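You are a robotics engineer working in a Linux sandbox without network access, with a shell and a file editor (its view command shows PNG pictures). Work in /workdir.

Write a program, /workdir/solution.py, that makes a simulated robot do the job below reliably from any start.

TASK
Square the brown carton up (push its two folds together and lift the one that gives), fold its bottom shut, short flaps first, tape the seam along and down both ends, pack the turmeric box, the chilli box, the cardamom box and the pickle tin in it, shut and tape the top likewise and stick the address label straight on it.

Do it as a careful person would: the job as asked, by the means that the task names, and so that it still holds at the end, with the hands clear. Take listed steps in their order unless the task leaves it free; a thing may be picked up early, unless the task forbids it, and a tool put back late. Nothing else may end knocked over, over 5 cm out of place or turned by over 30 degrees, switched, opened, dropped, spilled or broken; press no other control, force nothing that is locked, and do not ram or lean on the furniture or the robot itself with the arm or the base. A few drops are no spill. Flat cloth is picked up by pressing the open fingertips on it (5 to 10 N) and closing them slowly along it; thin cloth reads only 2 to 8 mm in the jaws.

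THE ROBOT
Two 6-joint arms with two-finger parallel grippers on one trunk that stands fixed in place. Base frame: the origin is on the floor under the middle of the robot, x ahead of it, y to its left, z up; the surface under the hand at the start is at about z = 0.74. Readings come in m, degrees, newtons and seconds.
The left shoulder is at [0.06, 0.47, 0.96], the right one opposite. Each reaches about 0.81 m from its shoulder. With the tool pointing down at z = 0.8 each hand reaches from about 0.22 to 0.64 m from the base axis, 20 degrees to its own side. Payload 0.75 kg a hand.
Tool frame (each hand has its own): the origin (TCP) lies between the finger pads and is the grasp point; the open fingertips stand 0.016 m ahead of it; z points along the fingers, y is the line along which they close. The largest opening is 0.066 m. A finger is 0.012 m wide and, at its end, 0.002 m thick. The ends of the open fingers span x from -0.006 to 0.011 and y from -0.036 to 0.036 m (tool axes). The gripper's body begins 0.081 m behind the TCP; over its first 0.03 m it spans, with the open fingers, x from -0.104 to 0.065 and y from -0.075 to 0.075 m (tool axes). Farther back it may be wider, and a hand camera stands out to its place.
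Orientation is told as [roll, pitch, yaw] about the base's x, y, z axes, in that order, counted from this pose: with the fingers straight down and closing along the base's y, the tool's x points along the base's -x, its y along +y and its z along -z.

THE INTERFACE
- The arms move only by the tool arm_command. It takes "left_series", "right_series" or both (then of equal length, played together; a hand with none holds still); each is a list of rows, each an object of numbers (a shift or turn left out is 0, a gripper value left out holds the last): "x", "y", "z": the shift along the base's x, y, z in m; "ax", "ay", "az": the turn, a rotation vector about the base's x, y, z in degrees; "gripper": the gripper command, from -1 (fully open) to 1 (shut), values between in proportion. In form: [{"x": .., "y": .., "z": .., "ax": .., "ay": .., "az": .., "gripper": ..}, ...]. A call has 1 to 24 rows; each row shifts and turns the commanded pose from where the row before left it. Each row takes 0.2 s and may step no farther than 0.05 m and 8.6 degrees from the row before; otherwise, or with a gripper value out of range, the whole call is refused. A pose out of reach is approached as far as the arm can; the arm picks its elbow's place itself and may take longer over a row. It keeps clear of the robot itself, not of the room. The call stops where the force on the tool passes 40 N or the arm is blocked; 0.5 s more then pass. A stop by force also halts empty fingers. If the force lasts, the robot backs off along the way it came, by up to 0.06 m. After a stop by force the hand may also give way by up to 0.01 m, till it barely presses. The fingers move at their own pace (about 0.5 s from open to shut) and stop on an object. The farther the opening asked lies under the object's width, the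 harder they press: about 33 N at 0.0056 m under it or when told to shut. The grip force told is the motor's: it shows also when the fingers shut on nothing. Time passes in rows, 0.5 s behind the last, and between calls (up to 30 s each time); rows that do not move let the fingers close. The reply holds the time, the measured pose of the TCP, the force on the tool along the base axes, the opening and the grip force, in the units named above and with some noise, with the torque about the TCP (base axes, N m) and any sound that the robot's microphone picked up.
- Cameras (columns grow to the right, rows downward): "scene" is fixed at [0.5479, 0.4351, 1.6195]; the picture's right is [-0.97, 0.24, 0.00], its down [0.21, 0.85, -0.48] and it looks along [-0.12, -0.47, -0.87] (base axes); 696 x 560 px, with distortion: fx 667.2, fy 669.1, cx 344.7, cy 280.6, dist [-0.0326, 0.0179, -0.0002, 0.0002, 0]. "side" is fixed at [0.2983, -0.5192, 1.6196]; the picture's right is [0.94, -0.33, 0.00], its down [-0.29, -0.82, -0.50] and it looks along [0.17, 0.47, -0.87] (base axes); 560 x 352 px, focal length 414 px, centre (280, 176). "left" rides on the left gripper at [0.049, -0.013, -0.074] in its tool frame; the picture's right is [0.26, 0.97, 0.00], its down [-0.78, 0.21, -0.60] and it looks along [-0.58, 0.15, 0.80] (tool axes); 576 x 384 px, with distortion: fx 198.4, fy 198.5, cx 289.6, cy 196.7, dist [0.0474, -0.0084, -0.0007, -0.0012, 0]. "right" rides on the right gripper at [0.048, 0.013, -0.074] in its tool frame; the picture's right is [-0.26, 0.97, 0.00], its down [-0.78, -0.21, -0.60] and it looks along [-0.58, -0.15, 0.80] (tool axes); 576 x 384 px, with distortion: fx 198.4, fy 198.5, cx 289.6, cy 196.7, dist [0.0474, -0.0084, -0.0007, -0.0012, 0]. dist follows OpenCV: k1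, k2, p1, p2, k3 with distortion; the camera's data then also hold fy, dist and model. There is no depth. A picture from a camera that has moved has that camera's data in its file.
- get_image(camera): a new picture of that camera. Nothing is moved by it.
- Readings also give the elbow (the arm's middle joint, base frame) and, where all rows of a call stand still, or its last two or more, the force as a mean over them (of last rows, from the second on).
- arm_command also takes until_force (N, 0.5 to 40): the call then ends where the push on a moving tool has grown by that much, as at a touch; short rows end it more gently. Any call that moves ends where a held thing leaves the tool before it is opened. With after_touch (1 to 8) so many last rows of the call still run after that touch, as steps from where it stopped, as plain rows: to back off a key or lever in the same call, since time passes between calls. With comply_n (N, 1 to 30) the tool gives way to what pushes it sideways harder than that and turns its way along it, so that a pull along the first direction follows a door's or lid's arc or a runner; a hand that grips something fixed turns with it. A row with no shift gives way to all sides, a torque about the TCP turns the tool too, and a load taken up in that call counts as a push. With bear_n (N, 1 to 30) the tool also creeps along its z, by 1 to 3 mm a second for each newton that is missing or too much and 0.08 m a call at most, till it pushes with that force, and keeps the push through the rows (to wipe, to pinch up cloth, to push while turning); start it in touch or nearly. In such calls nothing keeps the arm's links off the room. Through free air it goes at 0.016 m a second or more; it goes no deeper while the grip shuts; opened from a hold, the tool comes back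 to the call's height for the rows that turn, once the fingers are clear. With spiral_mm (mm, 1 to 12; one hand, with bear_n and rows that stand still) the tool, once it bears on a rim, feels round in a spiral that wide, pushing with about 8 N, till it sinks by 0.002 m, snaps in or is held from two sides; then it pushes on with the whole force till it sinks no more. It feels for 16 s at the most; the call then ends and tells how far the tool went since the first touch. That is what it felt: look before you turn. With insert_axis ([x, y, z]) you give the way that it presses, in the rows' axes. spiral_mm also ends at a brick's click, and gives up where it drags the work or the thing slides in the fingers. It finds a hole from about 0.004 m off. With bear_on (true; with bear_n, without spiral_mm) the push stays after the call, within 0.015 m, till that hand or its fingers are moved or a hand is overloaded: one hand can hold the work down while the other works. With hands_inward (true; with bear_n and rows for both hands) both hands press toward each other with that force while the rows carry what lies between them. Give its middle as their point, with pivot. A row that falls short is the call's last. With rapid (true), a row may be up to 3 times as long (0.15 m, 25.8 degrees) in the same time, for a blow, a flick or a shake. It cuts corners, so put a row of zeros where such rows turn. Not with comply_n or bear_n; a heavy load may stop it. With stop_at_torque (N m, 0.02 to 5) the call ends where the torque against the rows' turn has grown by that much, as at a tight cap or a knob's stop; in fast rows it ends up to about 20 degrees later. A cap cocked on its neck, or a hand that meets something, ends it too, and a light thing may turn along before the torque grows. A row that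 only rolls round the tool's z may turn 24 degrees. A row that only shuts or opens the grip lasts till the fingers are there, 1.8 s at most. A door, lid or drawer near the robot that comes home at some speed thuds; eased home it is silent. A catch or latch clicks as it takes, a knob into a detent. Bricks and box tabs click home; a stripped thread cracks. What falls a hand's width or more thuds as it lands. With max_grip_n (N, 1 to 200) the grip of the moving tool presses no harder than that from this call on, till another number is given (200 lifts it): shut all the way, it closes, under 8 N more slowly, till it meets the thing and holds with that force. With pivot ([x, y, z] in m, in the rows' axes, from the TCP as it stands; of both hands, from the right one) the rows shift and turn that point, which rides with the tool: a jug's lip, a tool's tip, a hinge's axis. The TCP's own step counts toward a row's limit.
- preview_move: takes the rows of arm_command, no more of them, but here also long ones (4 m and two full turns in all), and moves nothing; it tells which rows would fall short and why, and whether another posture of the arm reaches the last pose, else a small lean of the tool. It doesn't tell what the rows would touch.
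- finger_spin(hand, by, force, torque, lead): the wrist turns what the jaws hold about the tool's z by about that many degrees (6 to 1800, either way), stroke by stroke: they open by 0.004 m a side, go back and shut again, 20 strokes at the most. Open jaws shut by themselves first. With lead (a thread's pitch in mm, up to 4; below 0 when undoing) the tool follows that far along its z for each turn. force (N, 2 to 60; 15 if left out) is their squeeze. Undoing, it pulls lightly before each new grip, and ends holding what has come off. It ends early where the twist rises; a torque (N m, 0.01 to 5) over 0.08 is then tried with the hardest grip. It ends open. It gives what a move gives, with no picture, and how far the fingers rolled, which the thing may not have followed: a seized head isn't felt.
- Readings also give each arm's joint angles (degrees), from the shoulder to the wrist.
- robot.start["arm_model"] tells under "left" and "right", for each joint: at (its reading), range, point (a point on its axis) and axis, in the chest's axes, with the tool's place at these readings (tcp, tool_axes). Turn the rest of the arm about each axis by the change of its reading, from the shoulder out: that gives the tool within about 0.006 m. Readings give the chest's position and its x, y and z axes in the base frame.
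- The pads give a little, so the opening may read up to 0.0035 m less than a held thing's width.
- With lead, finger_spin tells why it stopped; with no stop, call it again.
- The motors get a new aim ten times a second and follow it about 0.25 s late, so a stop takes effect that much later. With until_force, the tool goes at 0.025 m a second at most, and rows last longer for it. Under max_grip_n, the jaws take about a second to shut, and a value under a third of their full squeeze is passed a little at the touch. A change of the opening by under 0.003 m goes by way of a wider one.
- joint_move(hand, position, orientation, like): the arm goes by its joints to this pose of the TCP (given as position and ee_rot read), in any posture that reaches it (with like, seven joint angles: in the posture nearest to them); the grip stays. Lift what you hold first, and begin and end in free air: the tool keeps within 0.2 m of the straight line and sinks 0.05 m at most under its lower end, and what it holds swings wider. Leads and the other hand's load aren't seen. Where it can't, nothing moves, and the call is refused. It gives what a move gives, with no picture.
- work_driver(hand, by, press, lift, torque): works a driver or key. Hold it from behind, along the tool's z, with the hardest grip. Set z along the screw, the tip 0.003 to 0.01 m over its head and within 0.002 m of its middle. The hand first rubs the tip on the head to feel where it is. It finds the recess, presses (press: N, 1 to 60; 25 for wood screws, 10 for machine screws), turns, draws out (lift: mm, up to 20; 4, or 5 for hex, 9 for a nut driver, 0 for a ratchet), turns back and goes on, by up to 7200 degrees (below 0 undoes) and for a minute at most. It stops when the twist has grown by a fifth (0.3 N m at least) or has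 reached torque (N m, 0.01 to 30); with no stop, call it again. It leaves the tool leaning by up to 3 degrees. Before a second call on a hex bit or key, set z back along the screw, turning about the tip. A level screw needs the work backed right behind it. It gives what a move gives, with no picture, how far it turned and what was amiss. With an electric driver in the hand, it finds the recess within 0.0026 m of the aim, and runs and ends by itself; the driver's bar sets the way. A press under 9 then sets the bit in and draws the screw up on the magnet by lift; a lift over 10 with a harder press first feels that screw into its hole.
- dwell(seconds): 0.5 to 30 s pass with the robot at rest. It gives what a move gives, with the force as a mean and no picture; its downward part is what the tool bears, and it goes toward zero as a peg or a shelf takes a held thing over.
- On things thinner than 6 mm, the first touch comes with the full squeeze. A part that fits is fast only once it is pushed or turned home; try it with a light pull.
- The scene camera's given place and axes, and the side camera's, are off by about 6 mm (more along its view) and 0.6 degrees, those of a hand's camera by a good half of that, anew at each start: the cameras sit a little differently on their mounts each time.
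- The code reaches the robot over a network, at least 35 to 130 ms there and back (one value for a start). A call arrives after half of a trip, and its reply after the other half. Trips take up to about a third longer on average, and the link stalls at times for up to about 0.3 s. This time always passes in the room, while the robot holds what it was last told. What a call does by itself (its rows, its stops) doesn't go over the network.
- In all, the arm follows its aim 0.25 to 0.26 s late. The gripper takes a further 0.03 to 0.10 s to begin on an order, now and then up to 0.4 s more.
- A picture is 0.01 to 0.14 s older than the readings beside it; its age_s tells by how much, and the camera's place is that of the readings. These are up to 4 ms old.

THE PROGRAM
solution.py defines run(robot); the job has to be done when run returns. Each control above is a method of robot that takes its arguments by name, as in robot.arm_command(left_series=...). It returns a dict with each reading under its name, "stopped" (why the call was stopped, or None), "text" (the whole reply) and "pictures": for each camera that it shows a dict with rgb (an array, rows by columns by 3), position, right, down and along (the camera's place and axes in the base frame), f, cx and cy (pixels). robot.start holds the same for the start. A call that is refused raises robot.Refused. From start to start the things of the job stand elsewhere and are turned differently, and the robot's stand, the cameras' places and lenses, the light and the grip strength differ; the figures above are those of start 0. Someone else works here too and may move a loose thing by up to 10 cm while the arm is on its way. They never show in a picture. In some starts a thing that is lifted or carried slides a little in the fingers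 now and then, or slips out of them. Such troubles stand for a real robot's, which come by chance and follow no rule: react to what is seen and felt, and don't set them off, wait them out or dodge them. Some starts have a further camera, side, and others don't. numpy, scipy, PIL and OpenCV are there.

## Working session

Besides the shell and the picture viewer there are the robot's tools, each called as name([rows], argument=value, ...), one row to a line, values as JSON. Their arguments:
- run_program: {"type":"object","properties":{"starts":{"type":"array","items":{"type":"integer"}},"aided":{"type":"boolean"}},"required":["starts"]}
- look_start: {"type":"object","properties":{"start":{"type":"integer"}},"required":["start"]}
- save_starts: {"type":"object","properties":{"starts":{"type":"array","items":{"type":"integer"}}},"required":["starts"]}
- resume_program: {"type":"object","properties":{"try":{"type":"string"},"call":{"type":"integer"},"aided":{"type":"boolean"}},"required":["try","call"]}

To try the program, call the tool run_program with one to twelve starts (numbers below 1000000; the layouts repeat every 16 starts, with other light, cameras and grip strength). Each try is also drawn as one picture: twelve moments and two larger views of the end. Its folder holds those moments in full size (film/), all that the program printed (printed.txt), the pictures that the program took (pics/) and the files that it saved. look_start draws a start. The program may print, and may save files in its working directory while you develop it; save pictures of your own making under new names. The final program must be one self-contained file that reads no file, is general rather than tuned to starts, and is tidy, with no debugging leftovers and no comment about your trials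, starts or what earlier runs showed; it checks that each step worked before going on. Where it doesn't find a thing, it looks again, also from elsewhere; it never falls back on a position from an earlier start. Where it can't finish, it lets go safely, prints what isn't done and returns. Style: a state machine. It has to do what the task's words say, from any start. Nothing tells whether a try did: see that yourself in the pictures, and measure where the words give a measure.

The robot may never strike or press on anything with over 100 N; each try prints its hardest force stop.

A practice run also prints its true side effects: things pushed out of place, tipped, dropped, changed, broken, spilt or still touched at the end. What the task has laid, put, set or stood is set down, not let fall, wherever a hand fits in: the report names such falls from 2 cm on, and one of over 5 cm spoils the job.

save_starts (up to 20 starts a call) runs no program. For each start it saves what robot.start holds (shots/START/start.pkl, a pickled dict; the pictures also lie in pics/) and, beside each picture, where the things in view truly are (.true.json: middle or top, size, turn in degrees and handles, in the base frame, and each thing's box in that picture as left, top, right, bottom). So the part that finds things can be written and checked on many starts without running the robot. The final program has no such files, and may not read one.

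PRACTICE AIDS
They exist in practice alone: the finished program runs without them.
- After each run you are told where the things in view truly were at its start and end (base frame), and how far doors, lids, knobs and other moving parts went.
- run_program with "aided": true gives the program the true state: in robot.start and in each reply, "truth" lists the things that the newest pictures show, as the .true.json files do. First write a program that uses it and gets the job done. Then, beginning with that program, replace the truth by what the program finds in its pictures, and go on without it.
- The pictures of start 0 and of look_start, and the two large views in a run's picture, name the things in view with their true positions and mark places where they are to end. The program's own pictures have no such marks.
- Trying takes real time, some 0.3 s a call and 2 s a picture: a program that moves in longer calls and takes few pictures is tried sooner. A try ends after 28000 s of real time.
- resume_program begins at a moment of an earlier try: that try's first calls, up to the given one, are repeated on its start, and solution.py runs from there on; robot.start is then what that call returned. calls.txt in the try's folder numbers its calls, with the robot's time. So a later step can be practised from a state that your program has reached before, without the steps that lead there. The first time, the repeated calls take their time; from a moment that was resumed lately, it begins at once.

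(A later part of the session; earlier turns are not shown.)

```bash
cd /workdir && ls && wc -l src/* dev/*.py && cat src/10_geometry.py
```

```text
__pycache__
dev
pics
runs
shots
solution.py
src
start0
v
   98 src/10_geometry.py
  323 src/20_arms.py
   78 src/30_things.py
  166 src/60_job.py
    4 dev/S.py
   13 dev/c1.py
   47 dev/c2.py
   19 dev/c3.py
   34 dev/c4.py
   18 dev/c5.py
   36 dev/cam.py
   25 dev/dry.py
   26 dev/dry2.py
   25 dev/e1.py
   15 dev/e10.py
   19 dev/e11.py
   27 dev/e12.py
    2 dev/e13.py
   18 dev/e14.py
   26 dev/e15.py
   75 dev/e16.py
   21 dev/e2.py
   24 dev/e3.py
   17 dev/e4.py
   23 dev/e5.py
   23 dev/e6.py
   24 dev/e7.py
    9 dev/e8.py
   21 dev/e9.py
   89 dev/lib0.py
  101 dev/lib1.py
   20 dev/mont.py
   72 dev/shim.py
    2 dev/tail.py
   43 dev/x1.py
   25 dev/x2.py
   33 dev/x3.py
 1641 total
"""Square up a flat carton, tape its bottom, pack it, tape its top and label it.

Lengths are in metres and angles in degrees, in the robot's base frame.
"""
from collections import namedtuple

import cv2
import numpy as np
from scipy.optimize import least_squares
from scipy.spatial.transform import Rotation

AHEAD, LEFT, UP = np.eye(3)
NONE = np.zeros(3)


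class Trouble(Exception):
    """A step did not work."""


# ---------------------------------------------------------------- geometry

def sin(angle):
    return np.sin(np.radians(angle))


def cos(angle):
    return np.cos(np.radians(angle))


def vec(*values):
    return np.array(values, float)


def norm(v):
    return float(np.linalg.norm(v))


def unit(v):
    return np.asarray(v, float) / norm(v)


def heading(angle):
    return vec(cos(angle), sin(angle), 0)


def bearing(v):
    return float(np.degrees(np.arctan2(v[1], v[0])))


def wrap(angle, period=360):
    return (angle + period / 2) % period - period / 2


def turn(rotvec):
    return cv2.Rodrigues(np.radians(np.asarray(rotvec, float)))[0]


def rotvec(matrix):
    return np.degrees(Rotation.from_matrix(matrix).as_rotvec())


def about_y(angle):
    c, s = cos(angle), sin(angle)
    return np.array([[c, 0, s], [0, 1, 0], [-s, 0, c]])


def about_z(angle):
    c, s = cos(angle), sin(angle)
    return np.array([[c, -s, 0], [s, c, 0], [0, 0, 1]])


def tool_axes(along, camera_side):
    """The tool pointing `along`, with its camera towards `camera_side`."""
    z = unit(along)
    x = unit(camera_side - z * (camera_side @ z))
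    return np.column_stack([x, np.cross(z, x), z])


def leaning(towards, tilt):
    """The tool tilted from straight down `towards` a level direction, camera underneath."""
    return tool_axes(towards * sin(tilt) - UP * cos(tilt), -towards * cos(tilt) - UP * sin(tilt))


class Box(namedtuple("Box", "middle axes half")):
    def distance(self, points):
        beyond = np.abs((points - self.middle) @ self.axes) - self.half
        return np.linalg.norm(np.maximum(beyond, 0), axis=-1) + np.minimum(beyond.max(axis=-1), 0)

    def corners(self):
        signs = np.array([(i, j, k) for i in (-1, 1) for j in (-1, 1) for k in (-1, 1)])
        return self.middle + (signs * self.half) @ self.axes.T


def clearance(balls, boxes):
    """The least gap between balls (rows of x, y, z, radius) and boxes."""
    return min((float((box.distance(balls[:, :3]) - balls[:, 3]).min()) for box in boxes), default=1.0)
```

```bash
cd /workdir && cat src/20_arms.py
```

```text
# ---------------------------------------------------------------- arms

WIDE = 0.066
FINGERTIP = vec(0.002, 0, 0.016)

# Where an arm's working point is to go; what is left out stays as it is.
Goal = namedtuple("Goal", "place axes opening", defaults=(None, None, None))


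class Arm:
    """Kinematics of one arm, and what it was last told.

    True joint angles are the readings plus `offset`. Moves are planned in true
    angles and sent as the poses that the robot would read there.
    """
    ELBOW, FOREARM, HAND = vec(0.05955, 0, 0.3), 0.3, 0.1997
    LOW = vec(-170, -99, 33, -169, -100, -169)
    HIGH = vec(170, 65, 165, 169, 121, 169)
    FRICTION = vec(0.15, 0.85, 0.45, 0.05, 0.15, 0.15)  # how far each joint trails its aim

    def __init__(self, name):
        self.name = name
        self.sign = 1 if name == "right" else -1
        self.shoulder = vec(0.06, -0.47 * self.sign, 0.96)
        self.offset = np.zeros(6)
        self.trailing = np.zeros(6)
        self.point = FINGERTIP
        self.load = np.zeros((0, 4))  # balls round what the hand holds, in tool axes
        self.reading = self.width = self.force = self.aim = self.told = None

    def chain(self, q):
        """Elbow, wrist, TCP and tool axes."""
        upper = about_z(self.sign * q[0]) @ about_y(q[1])
        fore = upper @ about_y(q[2])
        axes = fore @ about_z(self.sign * q[3]) @ about_y(q[4]) @ about_z(self.sign * q[5])
        elbow = self.shoulder + upper @ self.ELBOW
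        wrist = elbow + fore[:, 2] * self.FOREARM
        return elbow, wrist, wrist + axes[:, 2] * self.HAND, axes

    def pose(self, q):
        _, _, tcp, axes = self.chain(q)
        return Goal(tcp + axes @ self.point, axes)

    def postures(self, goal):
        """The joint angles, within their limits, that reach the goal."""
        wrist = goal.place - goal.axes @ (self.point + UP * self.HAND) - self.shoulder
        upper = norm(self.ELBOW)
        crook = np.degrees(np.arctan2(self.ELBOW[0], self.ELBOW[2]))
        c = (wrist @ wrist - upper ** 2 - self.FOREARM ** 2) / (2 * upper * self.FOREARM)
        if abs(c) > 1:
            return []
        bend = np.degrees(np.arccos(c))
        lift = np.degrees(np.arctan2(norm(wrist[:2]), wrist[2])
                          - np.arctan2(self.FOREARM * sin(bend), upper + self.FOREARM * c))
        m = (about_z(bearing(wrist)) @ about_y(lift + bend)).T @ goal.axes
        pitch = np.degrees(np.arccos(np.clip(m[2, 2], -1, 1)))
        found = [vec(self.sign * bearing(wrist), lift - crook, bend + crook, self.sign * bearing(s * m[:, 2]),
                     s * pitch, self.sign * bearing(s * vec(-m[2, 0], m[2, 1]))) for s in (1, -1)]
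        return [q for q in found if np.all((q - self.offset > self.LOW) & (q - self.offset < self.HIGH))]

    def follow(self, q, goal):
        """The posture for a goal near the pose at q, or None."""
        found = [p for p in self.postures(goal) if np.abs(p - q).max() < 60]
        return found[0] if found else None

    def balls(self, q, opening):
        """Balls round the fingers, hand, load and forearm."""
        elbow, wrist, tcp, axes = self.chain(q)
        hand = np.vstack([hand_balls(opening), self.load])
        hand[:, :3] = tcp + hand[:, :3] @ axes.T
        return np.vstack([hand, np.c_[np.linspace(wrist, elbow, 7), np.full(7, 0.035)]])

    @property
    def goal(self):
        return self.pose(self.aim)

    @property
    def now(self):
        return self.pose(self.reading + self.offset)

    def by(self, shift, opening=None):
        return Goal(self.goal.place + shift, None, opening)

    def back(self, distance, opening=None):
        return self.by(-self.goal.axes[:, 2] * distance, opening)

    def settle(self):
        """Take the readings as what the arm is being told; right only where it presses on nothing."""
        self.told = self.chain(self.reading + self.FRICTION * self.trailing)[2:]

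    def row(self, q, opening):
        """The row of arm_command that takes the arm on to the true angles q."""
        self.trailing = np.clip(self.trailing + (q - self.aim) / 0.15, -1, 1)
        self.aim = q
        tcp, axes = self.chain(q - self.offset + self.FRICTION * self.trailing)[2:]
        shift, twist = tcp - self.told[0], rotvec(axes @ self.told[1].T)
        shift *= 0.0499 / max(0.0499, norm(shift))
        twist *= 8.55 / max(8.55, norm(twist))
        self.told = self.told[0] + shift, turn(twist) @ self.told[1]
        row = dict(zip(("x", "y", "z", "ax", "ay", "az"), map(float, np.r_[shift, twist])))
        if opening is not None:
            row["gripper"] = float(np.clip(1 - 2 * opening / WIDE, -1, 1))
        return row


def hand_balls(opening):
    half = opening / 2
    side = [(x, half + r, z, r) for z, r, xs in ((0.012, 0.003, (-0.003, 0.008)), (-0.005, 0.004, (-0.008, 0.01)),
                                                 (-0.025, 0.007, (-0.011, 0.012)), (-0.05, 0.011, (-0.017, 0.017)))
            for x in xs] + [(0, half + 0.025, -0.092, 0.017), (0, 0.03, -0.095, 0.022)]
    middle = [(0.054, 0.013, -0.087, 0.012), (0.054, -0.013, -0.087, 0.012), (-0.081, 0, -0.105, 0.027),
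              (-0.045, 0, -0.12, 0.02), (0, 0, -0.115, 0.033), (0, 0, -0.155, 0.033)]
    return np.array(side + [(x, -y, z, r) for x, y, z, r in side] + middle)


def between(start, end, part):
    return Goal(start.place + (end.place - start.place) * part,
                turn(rotvec(end.axes @ start.axes.T) * part) @ start.axes, end.opening)


def completed(goal, before):
    return Goal(before.place if goal.place is None else goal.place,
                before.axes if goal.axes is None else goal.axes, goal.opening)


def carried(goal, middle, *stages):
    """The goals of a hand on a thing that makes each (shift, turn about its middle) in turn."""
    path = [goal]
    for shift, twist in stages:
        count = int(norm(twist) / 6) + 1
        part = turn(twist / count)
        for _ in range(count):
            path.append(Goal(middle + part @ (path[-1].place - middle) + shift / count, part @ path[-1].axes))
            middle = middle + shift / count
    return path[1:]


def plan_lines(paths, starts, step=0.035):
    """Rows of {arm: (angles, opening)} along straight lines through the goals, the arms in step.

    Gives None where a line leaves the arm's reach.
    """
    rows, q = [], dict(starts)
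    for k in range(max(map(len, paths.values()))):
        legs = {}
        for arm, path in paths.items():
            start = arm.pose(q[arm])
            legs[arm] = start, completed(path[k] if k < len(path) else Goal(), start)
        count = 1.0
        for arm, (start, end) in legs.items():
            length, angle = norm(end.place - start.place), norm(rotvec(end.axes @ start.axes.T))
            count = max(count, length / step, angle / 7, (length + np.radians(angle) * norm(arm.point)) / 0.04)
        done, stride = 0.0, 1 / np.ceil(count)
        while done < 1 - 1e-6:
            for share in (1, 1 / 2, 1 / 4, 1 / 8, 1 / 16):
                part = min(1.0, done + stride * share)
                new = {arm: arm.follow(q[arm], between(*legs[arm], part)) for arm in paths}
                if all(p is not None and np.abs(p - q[arm]).max() < 12 for arm, p in new.items()):
                    break
            else:
                return None
            done, q = part, new
            rows.append({arm: (q[arm], legs[arm][1].opening) for arm in paths})
    return rows


def plan_swing(arm, postures):
    """Joint angles, row by row, straight from each posture to the next."""
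    rows = []
    for start, end in zip(postures, postures[1:]):
        poses = [arm.chain(q)[2:] for q in np.linspace(start, end, 9)]
        pace = max(max(norm(b[0] - a[0]) / 0.042, norm(rotvec(b[1] @ a[1].T)) / 7.5) for a, b in zip(poses, poses[1:]))
        rows += list(np.linspace(start, end, int(max(8 * pace, np.abs(end - start).max() / 11)) + 2)[1:])
    return rows


class Body:
    """Both arms, moved through the robot's controls."""
    REST = vec(5, -35, 105, 0, 80, 0)

    def __init__(self, robot, obstacles):
        self.robot = robot
        self.obstacles = obstacles
        self.left, self.right = self.arms = Arm("left"), Arm("right")
        self.take(robot.start)
        for arm in self.arms:
            self.start_afresh(arm)

    def take(self, reply):
        for arm in self.arms:
            arm.reading = np.delete(np.asarray(reply[arm.name + "_joint angles"], float), 2)
            arm.width = reply[arm.name + "_gripper_width"]
            arm.force = vec(*reply[arm.name + "_ft_force"])
        self.time = reply["t"]

    @staticmethod
    def start_afresh(arm):
        arm.settle()
        arm.aim = arm.reading + arm.offset

    def play(self, rows, **options):
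        """Send planned rows; tells whether they ran to their end."""
        for first in range(0, len(rows), 24):
            part, began = rows[first:first + 24], self.time
            series = {arm.name + "_series": [arm.row(*row[arm]) for row in part] for arm in part[0]}
            reply = self.robot.arm_command(**series, **options)
            self.take(reply)
            if reply["stopped"] or self.time - began < 0.2 * len(part):
                for arm in part[0]:
                    self.start_afresh(arm)
                return False
        return True

    def move(self, left=None, right=None, step=0.035, may_stop=False, **options):
        """Go along straight lines through a goal, or a list of goals, for either hand."""
        paths = {arm: [path] if isinstance(path, Goal) else path
                 for arm, path in zip(self.arms, (left, right)) if path is not None}
        rows = plan_lines(paths, {arm: arm.aim for arm in paths}, step)
        if rows is None:
            raise Trouble("a move leads out of reach")
        ended = self.play(rows, **options)
        if not ended and not may_stop:
            raise Trouble("a move was stopped")
        return ended

    def move_one(self, arm, path, **options):
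        return self.move(**{arm.name: path}, **options)

    def correct(self, *arms):
        """In free air, take out what the hands have come to rest beside their goals."""
        for _ in range(2):
            off = [arm for arm in arms if norm(arm.now.place - arm.goal.place) > 0.0025]
            for arm in arms:
                arm.settle()
            if not off:
                return
            goals = {arm.name: arm.goal for arm in off}
            for arm in off:
                self.start_afresh(arm)
            self.move(**goals)

    def room(self, arm, q, opening):
        """How near the arm in this posture comes to things or to the other arm."""
        other = self.right if arm is self.left else self.left
        mine, theirs = arm.balls(q, opening), other.balls(other.aim, other.width)
        gaps = np.linalg.norm(mine[:, None, :3] - theirs[:, :3], axis=2) - mine[:, 3:] - theirs[:, 3]
        return min(clearance(mine, self.obstacles()), float(gaps.min()) - 0.015)

    def swing(self, arm, end, opening=None):
        """Go through free air to a posture, by a higher way where things lie between."""
        width = max(arm.width, opening or 0)

        def raised(q, height):
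            place, axes, _ = arm.pose(q)
            inwards = unit((arm.shoulder - place) * vec(1, 1, 0))
            for nearer in (0, 0.05, 0.1):
                for p in arm.postures(Goal(place + UP * height + inwards * nearer, axes)):
                    if np.abs(p - q).max() < 60:
                        return p
            return q + vec(0, -110 * height, 0, 0, 0, 0)

        ways = [[]] + [way for h in (0.06, 0.13, 0.22) for a, b in [(raised(arm.aim, h), raised(end, h))]
                       for way in ([a], [b], [a, b], [a, self.REST, b])]
        needed = min(0.03, self.room(arm, arm.aim, width), self.room(arm, end, width)) - 0.003
        best = None
        for way in ways:
            rows = plan_swing(arm, [arm.aim] + way + [end])
            room = min(self.room(arm, q, width) for q in rows)
            if best is None or room > best[0]:
                best = room, rows
            if room >= needed:
                break
        if best[0] < min(needed, 0.005):
            raise Trouble("no free way for the %s arm" % arm.name)
        bent = np.array([abs(q[4] - arm.offset[4]) > 14 for q in best[1]])
        for rows in np.split(best[1], np.flatnonzero(np.diff(bent)) + 1):
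            if abs(rows[0][4] - arm.offset[4]) <= 14:
                self.by_joints(arm, rows[-1])
            elif not self.play([{arm: (q, opening)} for q in rows]):
                raise Trouble("the %s arm was stopped on its way" % arm.name)
        arm.settle()

    def by_joints(self, arm, q):
        """Go straight to a posture by the joints, as the wrist must where it is nearly stretched."""
        tcp, axes = arm.chain(q - arm.offset)[2:]
        told = Rotation.from_matrix(axes @ np.diag([-1.0, 1, -1])).as_euler("xyz", degrees=True)
        self.take(self.robot.joint_move(hand=arm.name, position=tcp.tolist(), orientation=told.tolist(),
                                        like=np.insert(q - arm.offset, 2, 0).tolist()))
        arm.aim, arm.told = q, (tcp, axes)

    @staticmethod
    def choose(arm, paths):
        """The first path, with its starting posture, that the arm can follow without straightening its wrist.

        Failing that, the one that straightens it least; None if none can be followed.
        """
        best = None
        for path in paths:
            for q in sorted(arm.postures(path[0]), key=lambda p: np.abs(p - arm.aim).sum()):
                rows = plan_lines({arm: path}, {arm: q})
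                if rows:
                    bend = min(abs(row[arm][0][4]) for row in rows)
                    if bend >= 18:
                        return path, q
                    if best is None or bend > best[0] + 1:
                        best = bend, path, q
        return best and best[1:]

    def approach(self, arm, *paths):
        """Go through free air to the start of the best of these paths, and give that path."""
        chosen = self.choose(arm, paths)
        if not chosen:
            raise Trouble("the %s arm does not reach" % arm.name)
        path, q = chosen
        self.swing(arm, q, path[0].opening)
        self.correct(arm)
        return path

    def rest(self, *arms):
        for arm in arms:
            self.swing(arm, self.REST)
```

```bash
cd /workdir && cat src/30_things.py src/60_job.py
```

```text
# ---------------------------------------------------------------- things

class Flat(namedtuple("Flat", "x y yaw table")):
    """The flat carton, from the middle of the fold that lies on the table; `yaw` points to its top flaps."""
    LONG, SHORT = 0.24, 0.17  # to the left fold and to the right one

    @property
    def along(self):
        return heading(self.yaw + 90)

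    def at(self, along, ahead, up):
        return vec(self.x, self.y, self.table + up) + self.along * along + heading(self.yaw) * ahead


class Carton:
    """The standing carton.

    `along` runs down the seam to the end on the robot's left, `across` to the
    far side; `rim` is the height of the upper short flaps' folds.
    """
    LENGTH, WIDTH, DEPTH, FLAP, BOARD = 0.244, 0.174, 0.094, 0.085, 0.0035
    STEP = 0.004  # the long flaps fold this much beyond the short ones

    def __init__(self, x, y, yaw, table, upright=False, corner=90.0):
        self.x, self.y, self.yaw, self.table = x, y, yaw, table
        self.upright = upright  # on its shut bottom, not on its open top flaps
        self.corner = corner  # the angle in the near left corner
        self.flaps = np.zeros(4)  # how far the upper left, right, near and far flap are folded in

    @property
    def rim(self):
        return self.table + self.DEPTH + self.STEP + (self.BOARD / 2 if self.upright else self.FLAP)

    @property
    def along(self):
        return heading(self.yaw + 90)

    @property
    def across(self):
        return heading(self.yaw)

    def at(self, along, across, up):
        return vec(self.x, self.y, self.rim + up) + self.along * along + heading(self.yaw + self.corner - 90) * across

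    def panels(self):
        """The four walls, down to the table, and the four upper flaps."""
        walls, flaps = [], []
        ends = heading(self.yaw + self.corner)
        for middle, outwards, width, angle in zip(
                (self.at(self.LENGTH / 2, 0, 0), self.at(-self.LENGTH / 2, 0, 0),
                 self.at(0, -self.WIDTH / 2, self.STEP), self.at(0, self.WIDTH / 2, self.STEP)),
                (ends, -ends, -self.across, self.across), (self.WIDTH, self.WIDTH, self.LENGTH, self.LENGTH),
                self.flaps):
            fold, height = np.cross(UP, outwards), middle[2] - self.table
            walls.append(Box(middle - UP * height / 2, np.column_stack([outwards, fold, UP]),
                             vec(self.BOARD, width + self.BOARD, height) / 2))
            spoke = UP * cos(angle) - outwards * sin(angle)
            flaps.append(Box(middle + spoke * self.FLAP / 2, np.column_stack([np.cross(fold, spoke), fold, spoke]),
                             vec(self.BOARD, width - 3 * self.BOARD, self.FLAP) / 2))
        return walls + flaps


class Gun(namedtuple("Gun", "place axes")):
    """The tape gun. Its axes run along the handle to the nose, to the roll's side, and along the roller."""
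    ROLLER, ROLLER_RADIUS = vec(0.236, -0.0325, 0), 0.012
    ROLL, ROLL_RADIUS = vec(0.132, 0.0275, 0), 0.0525
    BLADE = vec(0.223, -0.008, 0)
    GRIP = vec(0.048, 0, -0.007)
    BALLS = np.array([(-0.05, 0, 0, 0.025), (0, 0, 0, 0.025), (0.132, 0.0275, 0, 0.056), (0.225, -0.025, 0, 0.028)])

    def at(self, point):
        return self.place + self.axes @ point

    def boxes(self):
        return [Box(self.at(vec(0.004, 0, 0)), self.axes, vec(0.07, 0.011, 0.022)),
                Box(self.at(vec(0.16, 0.018, 0)), self.axes, vec(0.09, 0.063, 0.029))]


# ---------------------------------------------------------------- the job

class Job:
    def __init__(self, robot):
        self.body = Body(robot, self.obstacles)
        self.left, self.right = self.body.arms
        self.table = 0.74
        self.carton = self.gun = None

    def obstacles(self):
        boxes = [Box(vec(0.8, 0, self.table - 0.1), np.eye(3), vec(0.6, 1.2, 0.1)),
                 Box(vec(0, 0, 0.6), np.eye(3), vec(0.17, 0.7, 0.23))]
        if self.carton:
            boxes += self.carton.panels()
        if self.gun and not len(self.right.load):
            boxes += self.gun.boxes()
        return boxes

    def square_up(self):
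        """Push the folds together till the carton buckles, lift the right one, and stand the carton on its top."""
        body, flat = self.body, self.flat

        def left(along, up, tilt):
            return Goal(flat.at(along, 0, up), leaning(-flat.along, tilt), 0.05)

        def right(along, up, tilt):
            return Goal(flat.at(along, 0, up), leaning(flat.along, tilt), 0.05)

        def span():
            return norm(self.left.now.place - self.right.now.place)
        body.approach(self.left, [left(0.256, 0.04, 18), left(0.256, 0.002, 18)])
        body.approach(self.right, [right(-0.186, 0.04, 22), right(-0.186, 0.004, 22)])
        body.move(left=[left(0.256, 0.002, 18), left(0.244, 0.002, 18)], right=right(-0.186, 0.004, 22), step=0.008)
        body.move(right=right(-0.148, 0.006, 22), step=0.004)
        shut = span()
        self.note("push")
        body.move(left=left(0.236, 0.017, 52), right=right(-0.128, 0.055, 17), step=0.003)
        self.note(("lift", shut - span()), "side")
        for more in (0.006, 0.014, 0.022):
            body.move(left=left(0.238 - more / 2, 0.018, 54 + more * 200), right=right(-0.128 + more, 0.075, 25), step=0.004)
            self.note(("more", shut - span()), "side")
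            if shut - span() > 0.007:
                break
        else:
            raise Trouble("the carton did not open")
        arc = [right(push - radius * cos(angle), 0.003 + radius * sin(angle), 0.75 * angle) for angle, radius, push in
               ((45, 0.161, 0.016), (60, 0.158, 0.008), (75, 0.154, 0.004), (90, 0.15, 0.002))]
        body.move(left=left(0.244, 0.02, 54), right=arc, step=0.01)
        self.note("90", "side")
        lifts = (10, 20, 30, 45)
        body.move(left=[left(0.244 * cos(a), 0.033 + 0.244 * sin(a), min(53 + 1.2 * a, 85)) for a in lifts],
                  right=[right(0.002, 0.153, min(70 + a / 2, 85)) for a in lifts], step=0.012)
        middle = (self.left.goal.place + self.right.goal.place) / 2
        line = unit(self.left.goal.place - middle)
        body.move(left=Goal(middle + line * 0.083), right=Goal(middle - line * 0.083))
        self.note("sq", "side")
        high = vec(0.43, -0.15, self.table + 0.23)
        body.move(**{arm.name: carried(arm.goal, middle, (high - middle, -UP * flat.yaw), (NONE, LEFT * 90))
                     for arm in body.arms})
        lines = [heading(a) for a in np.linspace(90 - np.degrees(np.arcsin(line[2])), 118, 6)]
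        body.move(left=[Goal(high + d * 0.083) for d in lines], right=[Goal(high - d * 0.083) for d in lines], step=0.01)
        low, line = high - UP * 0.083, lines[-1]
        body.move(left=Goal(low + line * 0.083), right=Goal(low - line * 0.083), step=0.015)
        self.note("down", "side")
        body.move(left=Goal(low + line * 0.15), right=Goal(low - line * 0.15), step=0.004)
        body.move(left=self.left.back(0.03), right=self.right.back(0.03))

    def shift_carton(self, x, y, yaw):
        """Take the carton by its ends, which squares it, and put it at the given place."""
        body, c = self.body, self.carton
        middle, ends = c.at(0, 0, -0.03), heading(c.yaw + c.corner)
        stages = (UP * 0.01, NONE), (vec(x - c.x, y - c.y, 0), UP * (yaw - c.yaw)), (-UP * 0.011, NONE)

        def path(arm, tilt):
            near, on = (Goal(middle - arm.sign * c.along * (c.LENGTH / 2 + gap), leaning(arm.sign * ends, tilt), 0.06)
                        for gap in (0.03, -0.003))
            return [near, on] + carried(on, middle, *stages)
        paths = {arm.name: body.approach(arm, *[path(arm, tilt) for tilt in (65, 50, 80, 40)]) for arm in body.arms}
        body.move(**{name: p[1] for name, p in paths.items()}, step=0.006)
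        body.move(**{name: p[2:] for name, p in paths.items()}, step=0.015)
        c.x, c.y, c.yaw = x, y, yaw
        body.move(**{arm.name: arm.by(-arm.sign * c.along * 0.03) for arm in body.arms}, step=0.008)

    def fold_short_flaps(self):
        body, c = self.body, self.carton

        def arc(arm, angle):
            return Goal(c.at(-arm.sign * (0.123 - 0.06 * sin(angle)), 0, 0.003 + 0.06 * cos(angle)),
                        leaning(arm.sign * c.along, 45 + 5 * arm.sign), 0.06)
        angles = (-20, 0, 20, 45, 70, 92, 110)
        for arm in body.arms:
            body.approach(arm, [arc(arm, a) for a in angles])
        body.move(**{arm.name: [arc(arm, a) for a in angles[1:]] for arm in body.arms}, step=0.01)
        self.note("short")
        c.flaps[:2] = 60
        body.move(left=[Goal(c.at(0.07, 0, 0.04)), Goal(c.at(0.1, 0.04, 0.05), None, 0.025)])
        body.correct(self.left)
        body.move(left=[Goal(c.at(0.092, 0.04, 0.015)), Goal(c.at(0.088, 0.04, -0.005)), Goal(c.at(0.09, 0.04, -0.025))],
                  step=0.012)
        pinching = leaning(c.across, 15)
        body.move(right=[Goal(c.at(-0.07, 0, 0.03)), Goal(c.at(-0.11, 0, 0.09))])
        body.approach(self.right, [Goal(c.at(-0.12, 0.015, 0.06), pinching, WIDE), Goal(c.at(-0.12, 0.015, -0.03))])
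        body.move(right=[Goal(c.at(-0.118, 0.015, 0)), Goal(c.at(-0.12, 0.015, -0.03))], step=0.01)
        body.move(right=Goal(opening=0))
        self.note("pinch")
        body.move(right=Goal(opening=WIDE))
        body.move(right=[Goal(c.at(-0.118, 0.015, 0.03)), Goal(c.at(-0.15, 0.0, 0.09))])
        c.flaps[:2] = 118, 91

    def fold_long_flaps(self):
        body, c = self.body, self.carton

        def grip(arm, side, angle, out=0.06, opening=None):
            """The right hand takes the near flap by its right end, the left the far flap by its left end."""
            spoke = UP * cos(angle) + arm.sign * c.across * sin(angle)
            return Goal(c.at(-arm.sign * 0.088, -arm.sign * c.WIDTH / 2, c.STEP) + spoke * out,
                        tool_axes(arm.sign * c.along, side * spoke), opening)
        for arm in (self.right, self.left):
            if arm is self.left:
                body.move(left=[Goal(c.at(0.1, 0.04, 0)), Goal(c.at(0.13, 0.04, 0.03)), Goal(c.at(0.16, 0.04, 0.06))],
                          step=0.02)
            folding = body.approach(arm, *[[grip(arm, side, 0, 0.12, 0.04)]
                                           + [grip(arm, side, a) for a in range(0, 73, 6)] for side in (-1, 1)])[1:]
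            body.move_one(arm, folding[0], step=0.015)
            body.move_one(arm, Goal(opening=0))
            body.move_one(arm, folding[1:])
            c.flaps[2 if arm is self.right else 3] = 70
            self.note("fold " + arm.name, "scene")
        body.move(left=folding[:5:-1])
        body.move(left=Goal(opening=0.025))
        body.move(left=self.left.back(0.06))
        c.flaps[[0, 3]] = 88, 36
        self.note("creased", "scene")
        pressing = leaning(-c.along, 42)
        arc = [Goal(c.at(0.08, 0.089 - 0.056 * sin(a) - 0.034, 0.006 + 0.056 * cos(a))) for a in (25, 40, 55, 72)]
        body.approach(self.left, [Goal(arc[0].place + UP * 0.05, pressing, WIDE)] + arc)
        body.move(left=arc, step=0.008)
        self.note("straddle", "scene")
        body.move(right=Goal(opening=0.012))
        body.move(right=self.right.by(-c.along * 0.045), step=0.012)
        body.move(left=Goal(c.at(0.08, 0, -0.012)), step=0.008)
        c.flaps[:] = 90
        self.note("held", "scene")

    def take_gun(self):
        body, arm, gun = self.body, self.right, self.gun
        arm.point = np.zeros(3)
        grip = Goal(gun.at(gun.GRIP), leaning(gun.axes[:, 0], 13))
        body.approach(arm, [Goal(grip.place + UP * 0.07, grip.axes, 0.045), grip])
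        body.move(right=grip, step=0.012)
        body.move(right=Goal(opening=0))
        body.move(right=arm.by(UP * 0.16), step=0.012)
        hanging = gun.axes @ about_y(24)
        self.gun_in_hand = Gun(grip.axes.T @ hanging @ -gun.GRIP, grip.axes.T @ hanging)
        self.see_gun_in_hand()
        arm.point = self.gun_in_hand.at(gun.ROLLER)
        arm.load = np.array([(*self.gun_in_hand.at(ball[:3]), ball[3]) for ball in gun.BALLS])

    def roller(self, along, up, lean):
        """The roller's axis over the seam, with the handle leaning towards the left end."""
        c = self.carton
        nose = -UP * cos(lean) - c.along * sin(lean)
        axes = np.column_stack([nose, np.cross(-c.across, nose), -c.across])
        return Goal(c.at(along, 0, up), axes @ self.gun_in_hand.axes.T)
```

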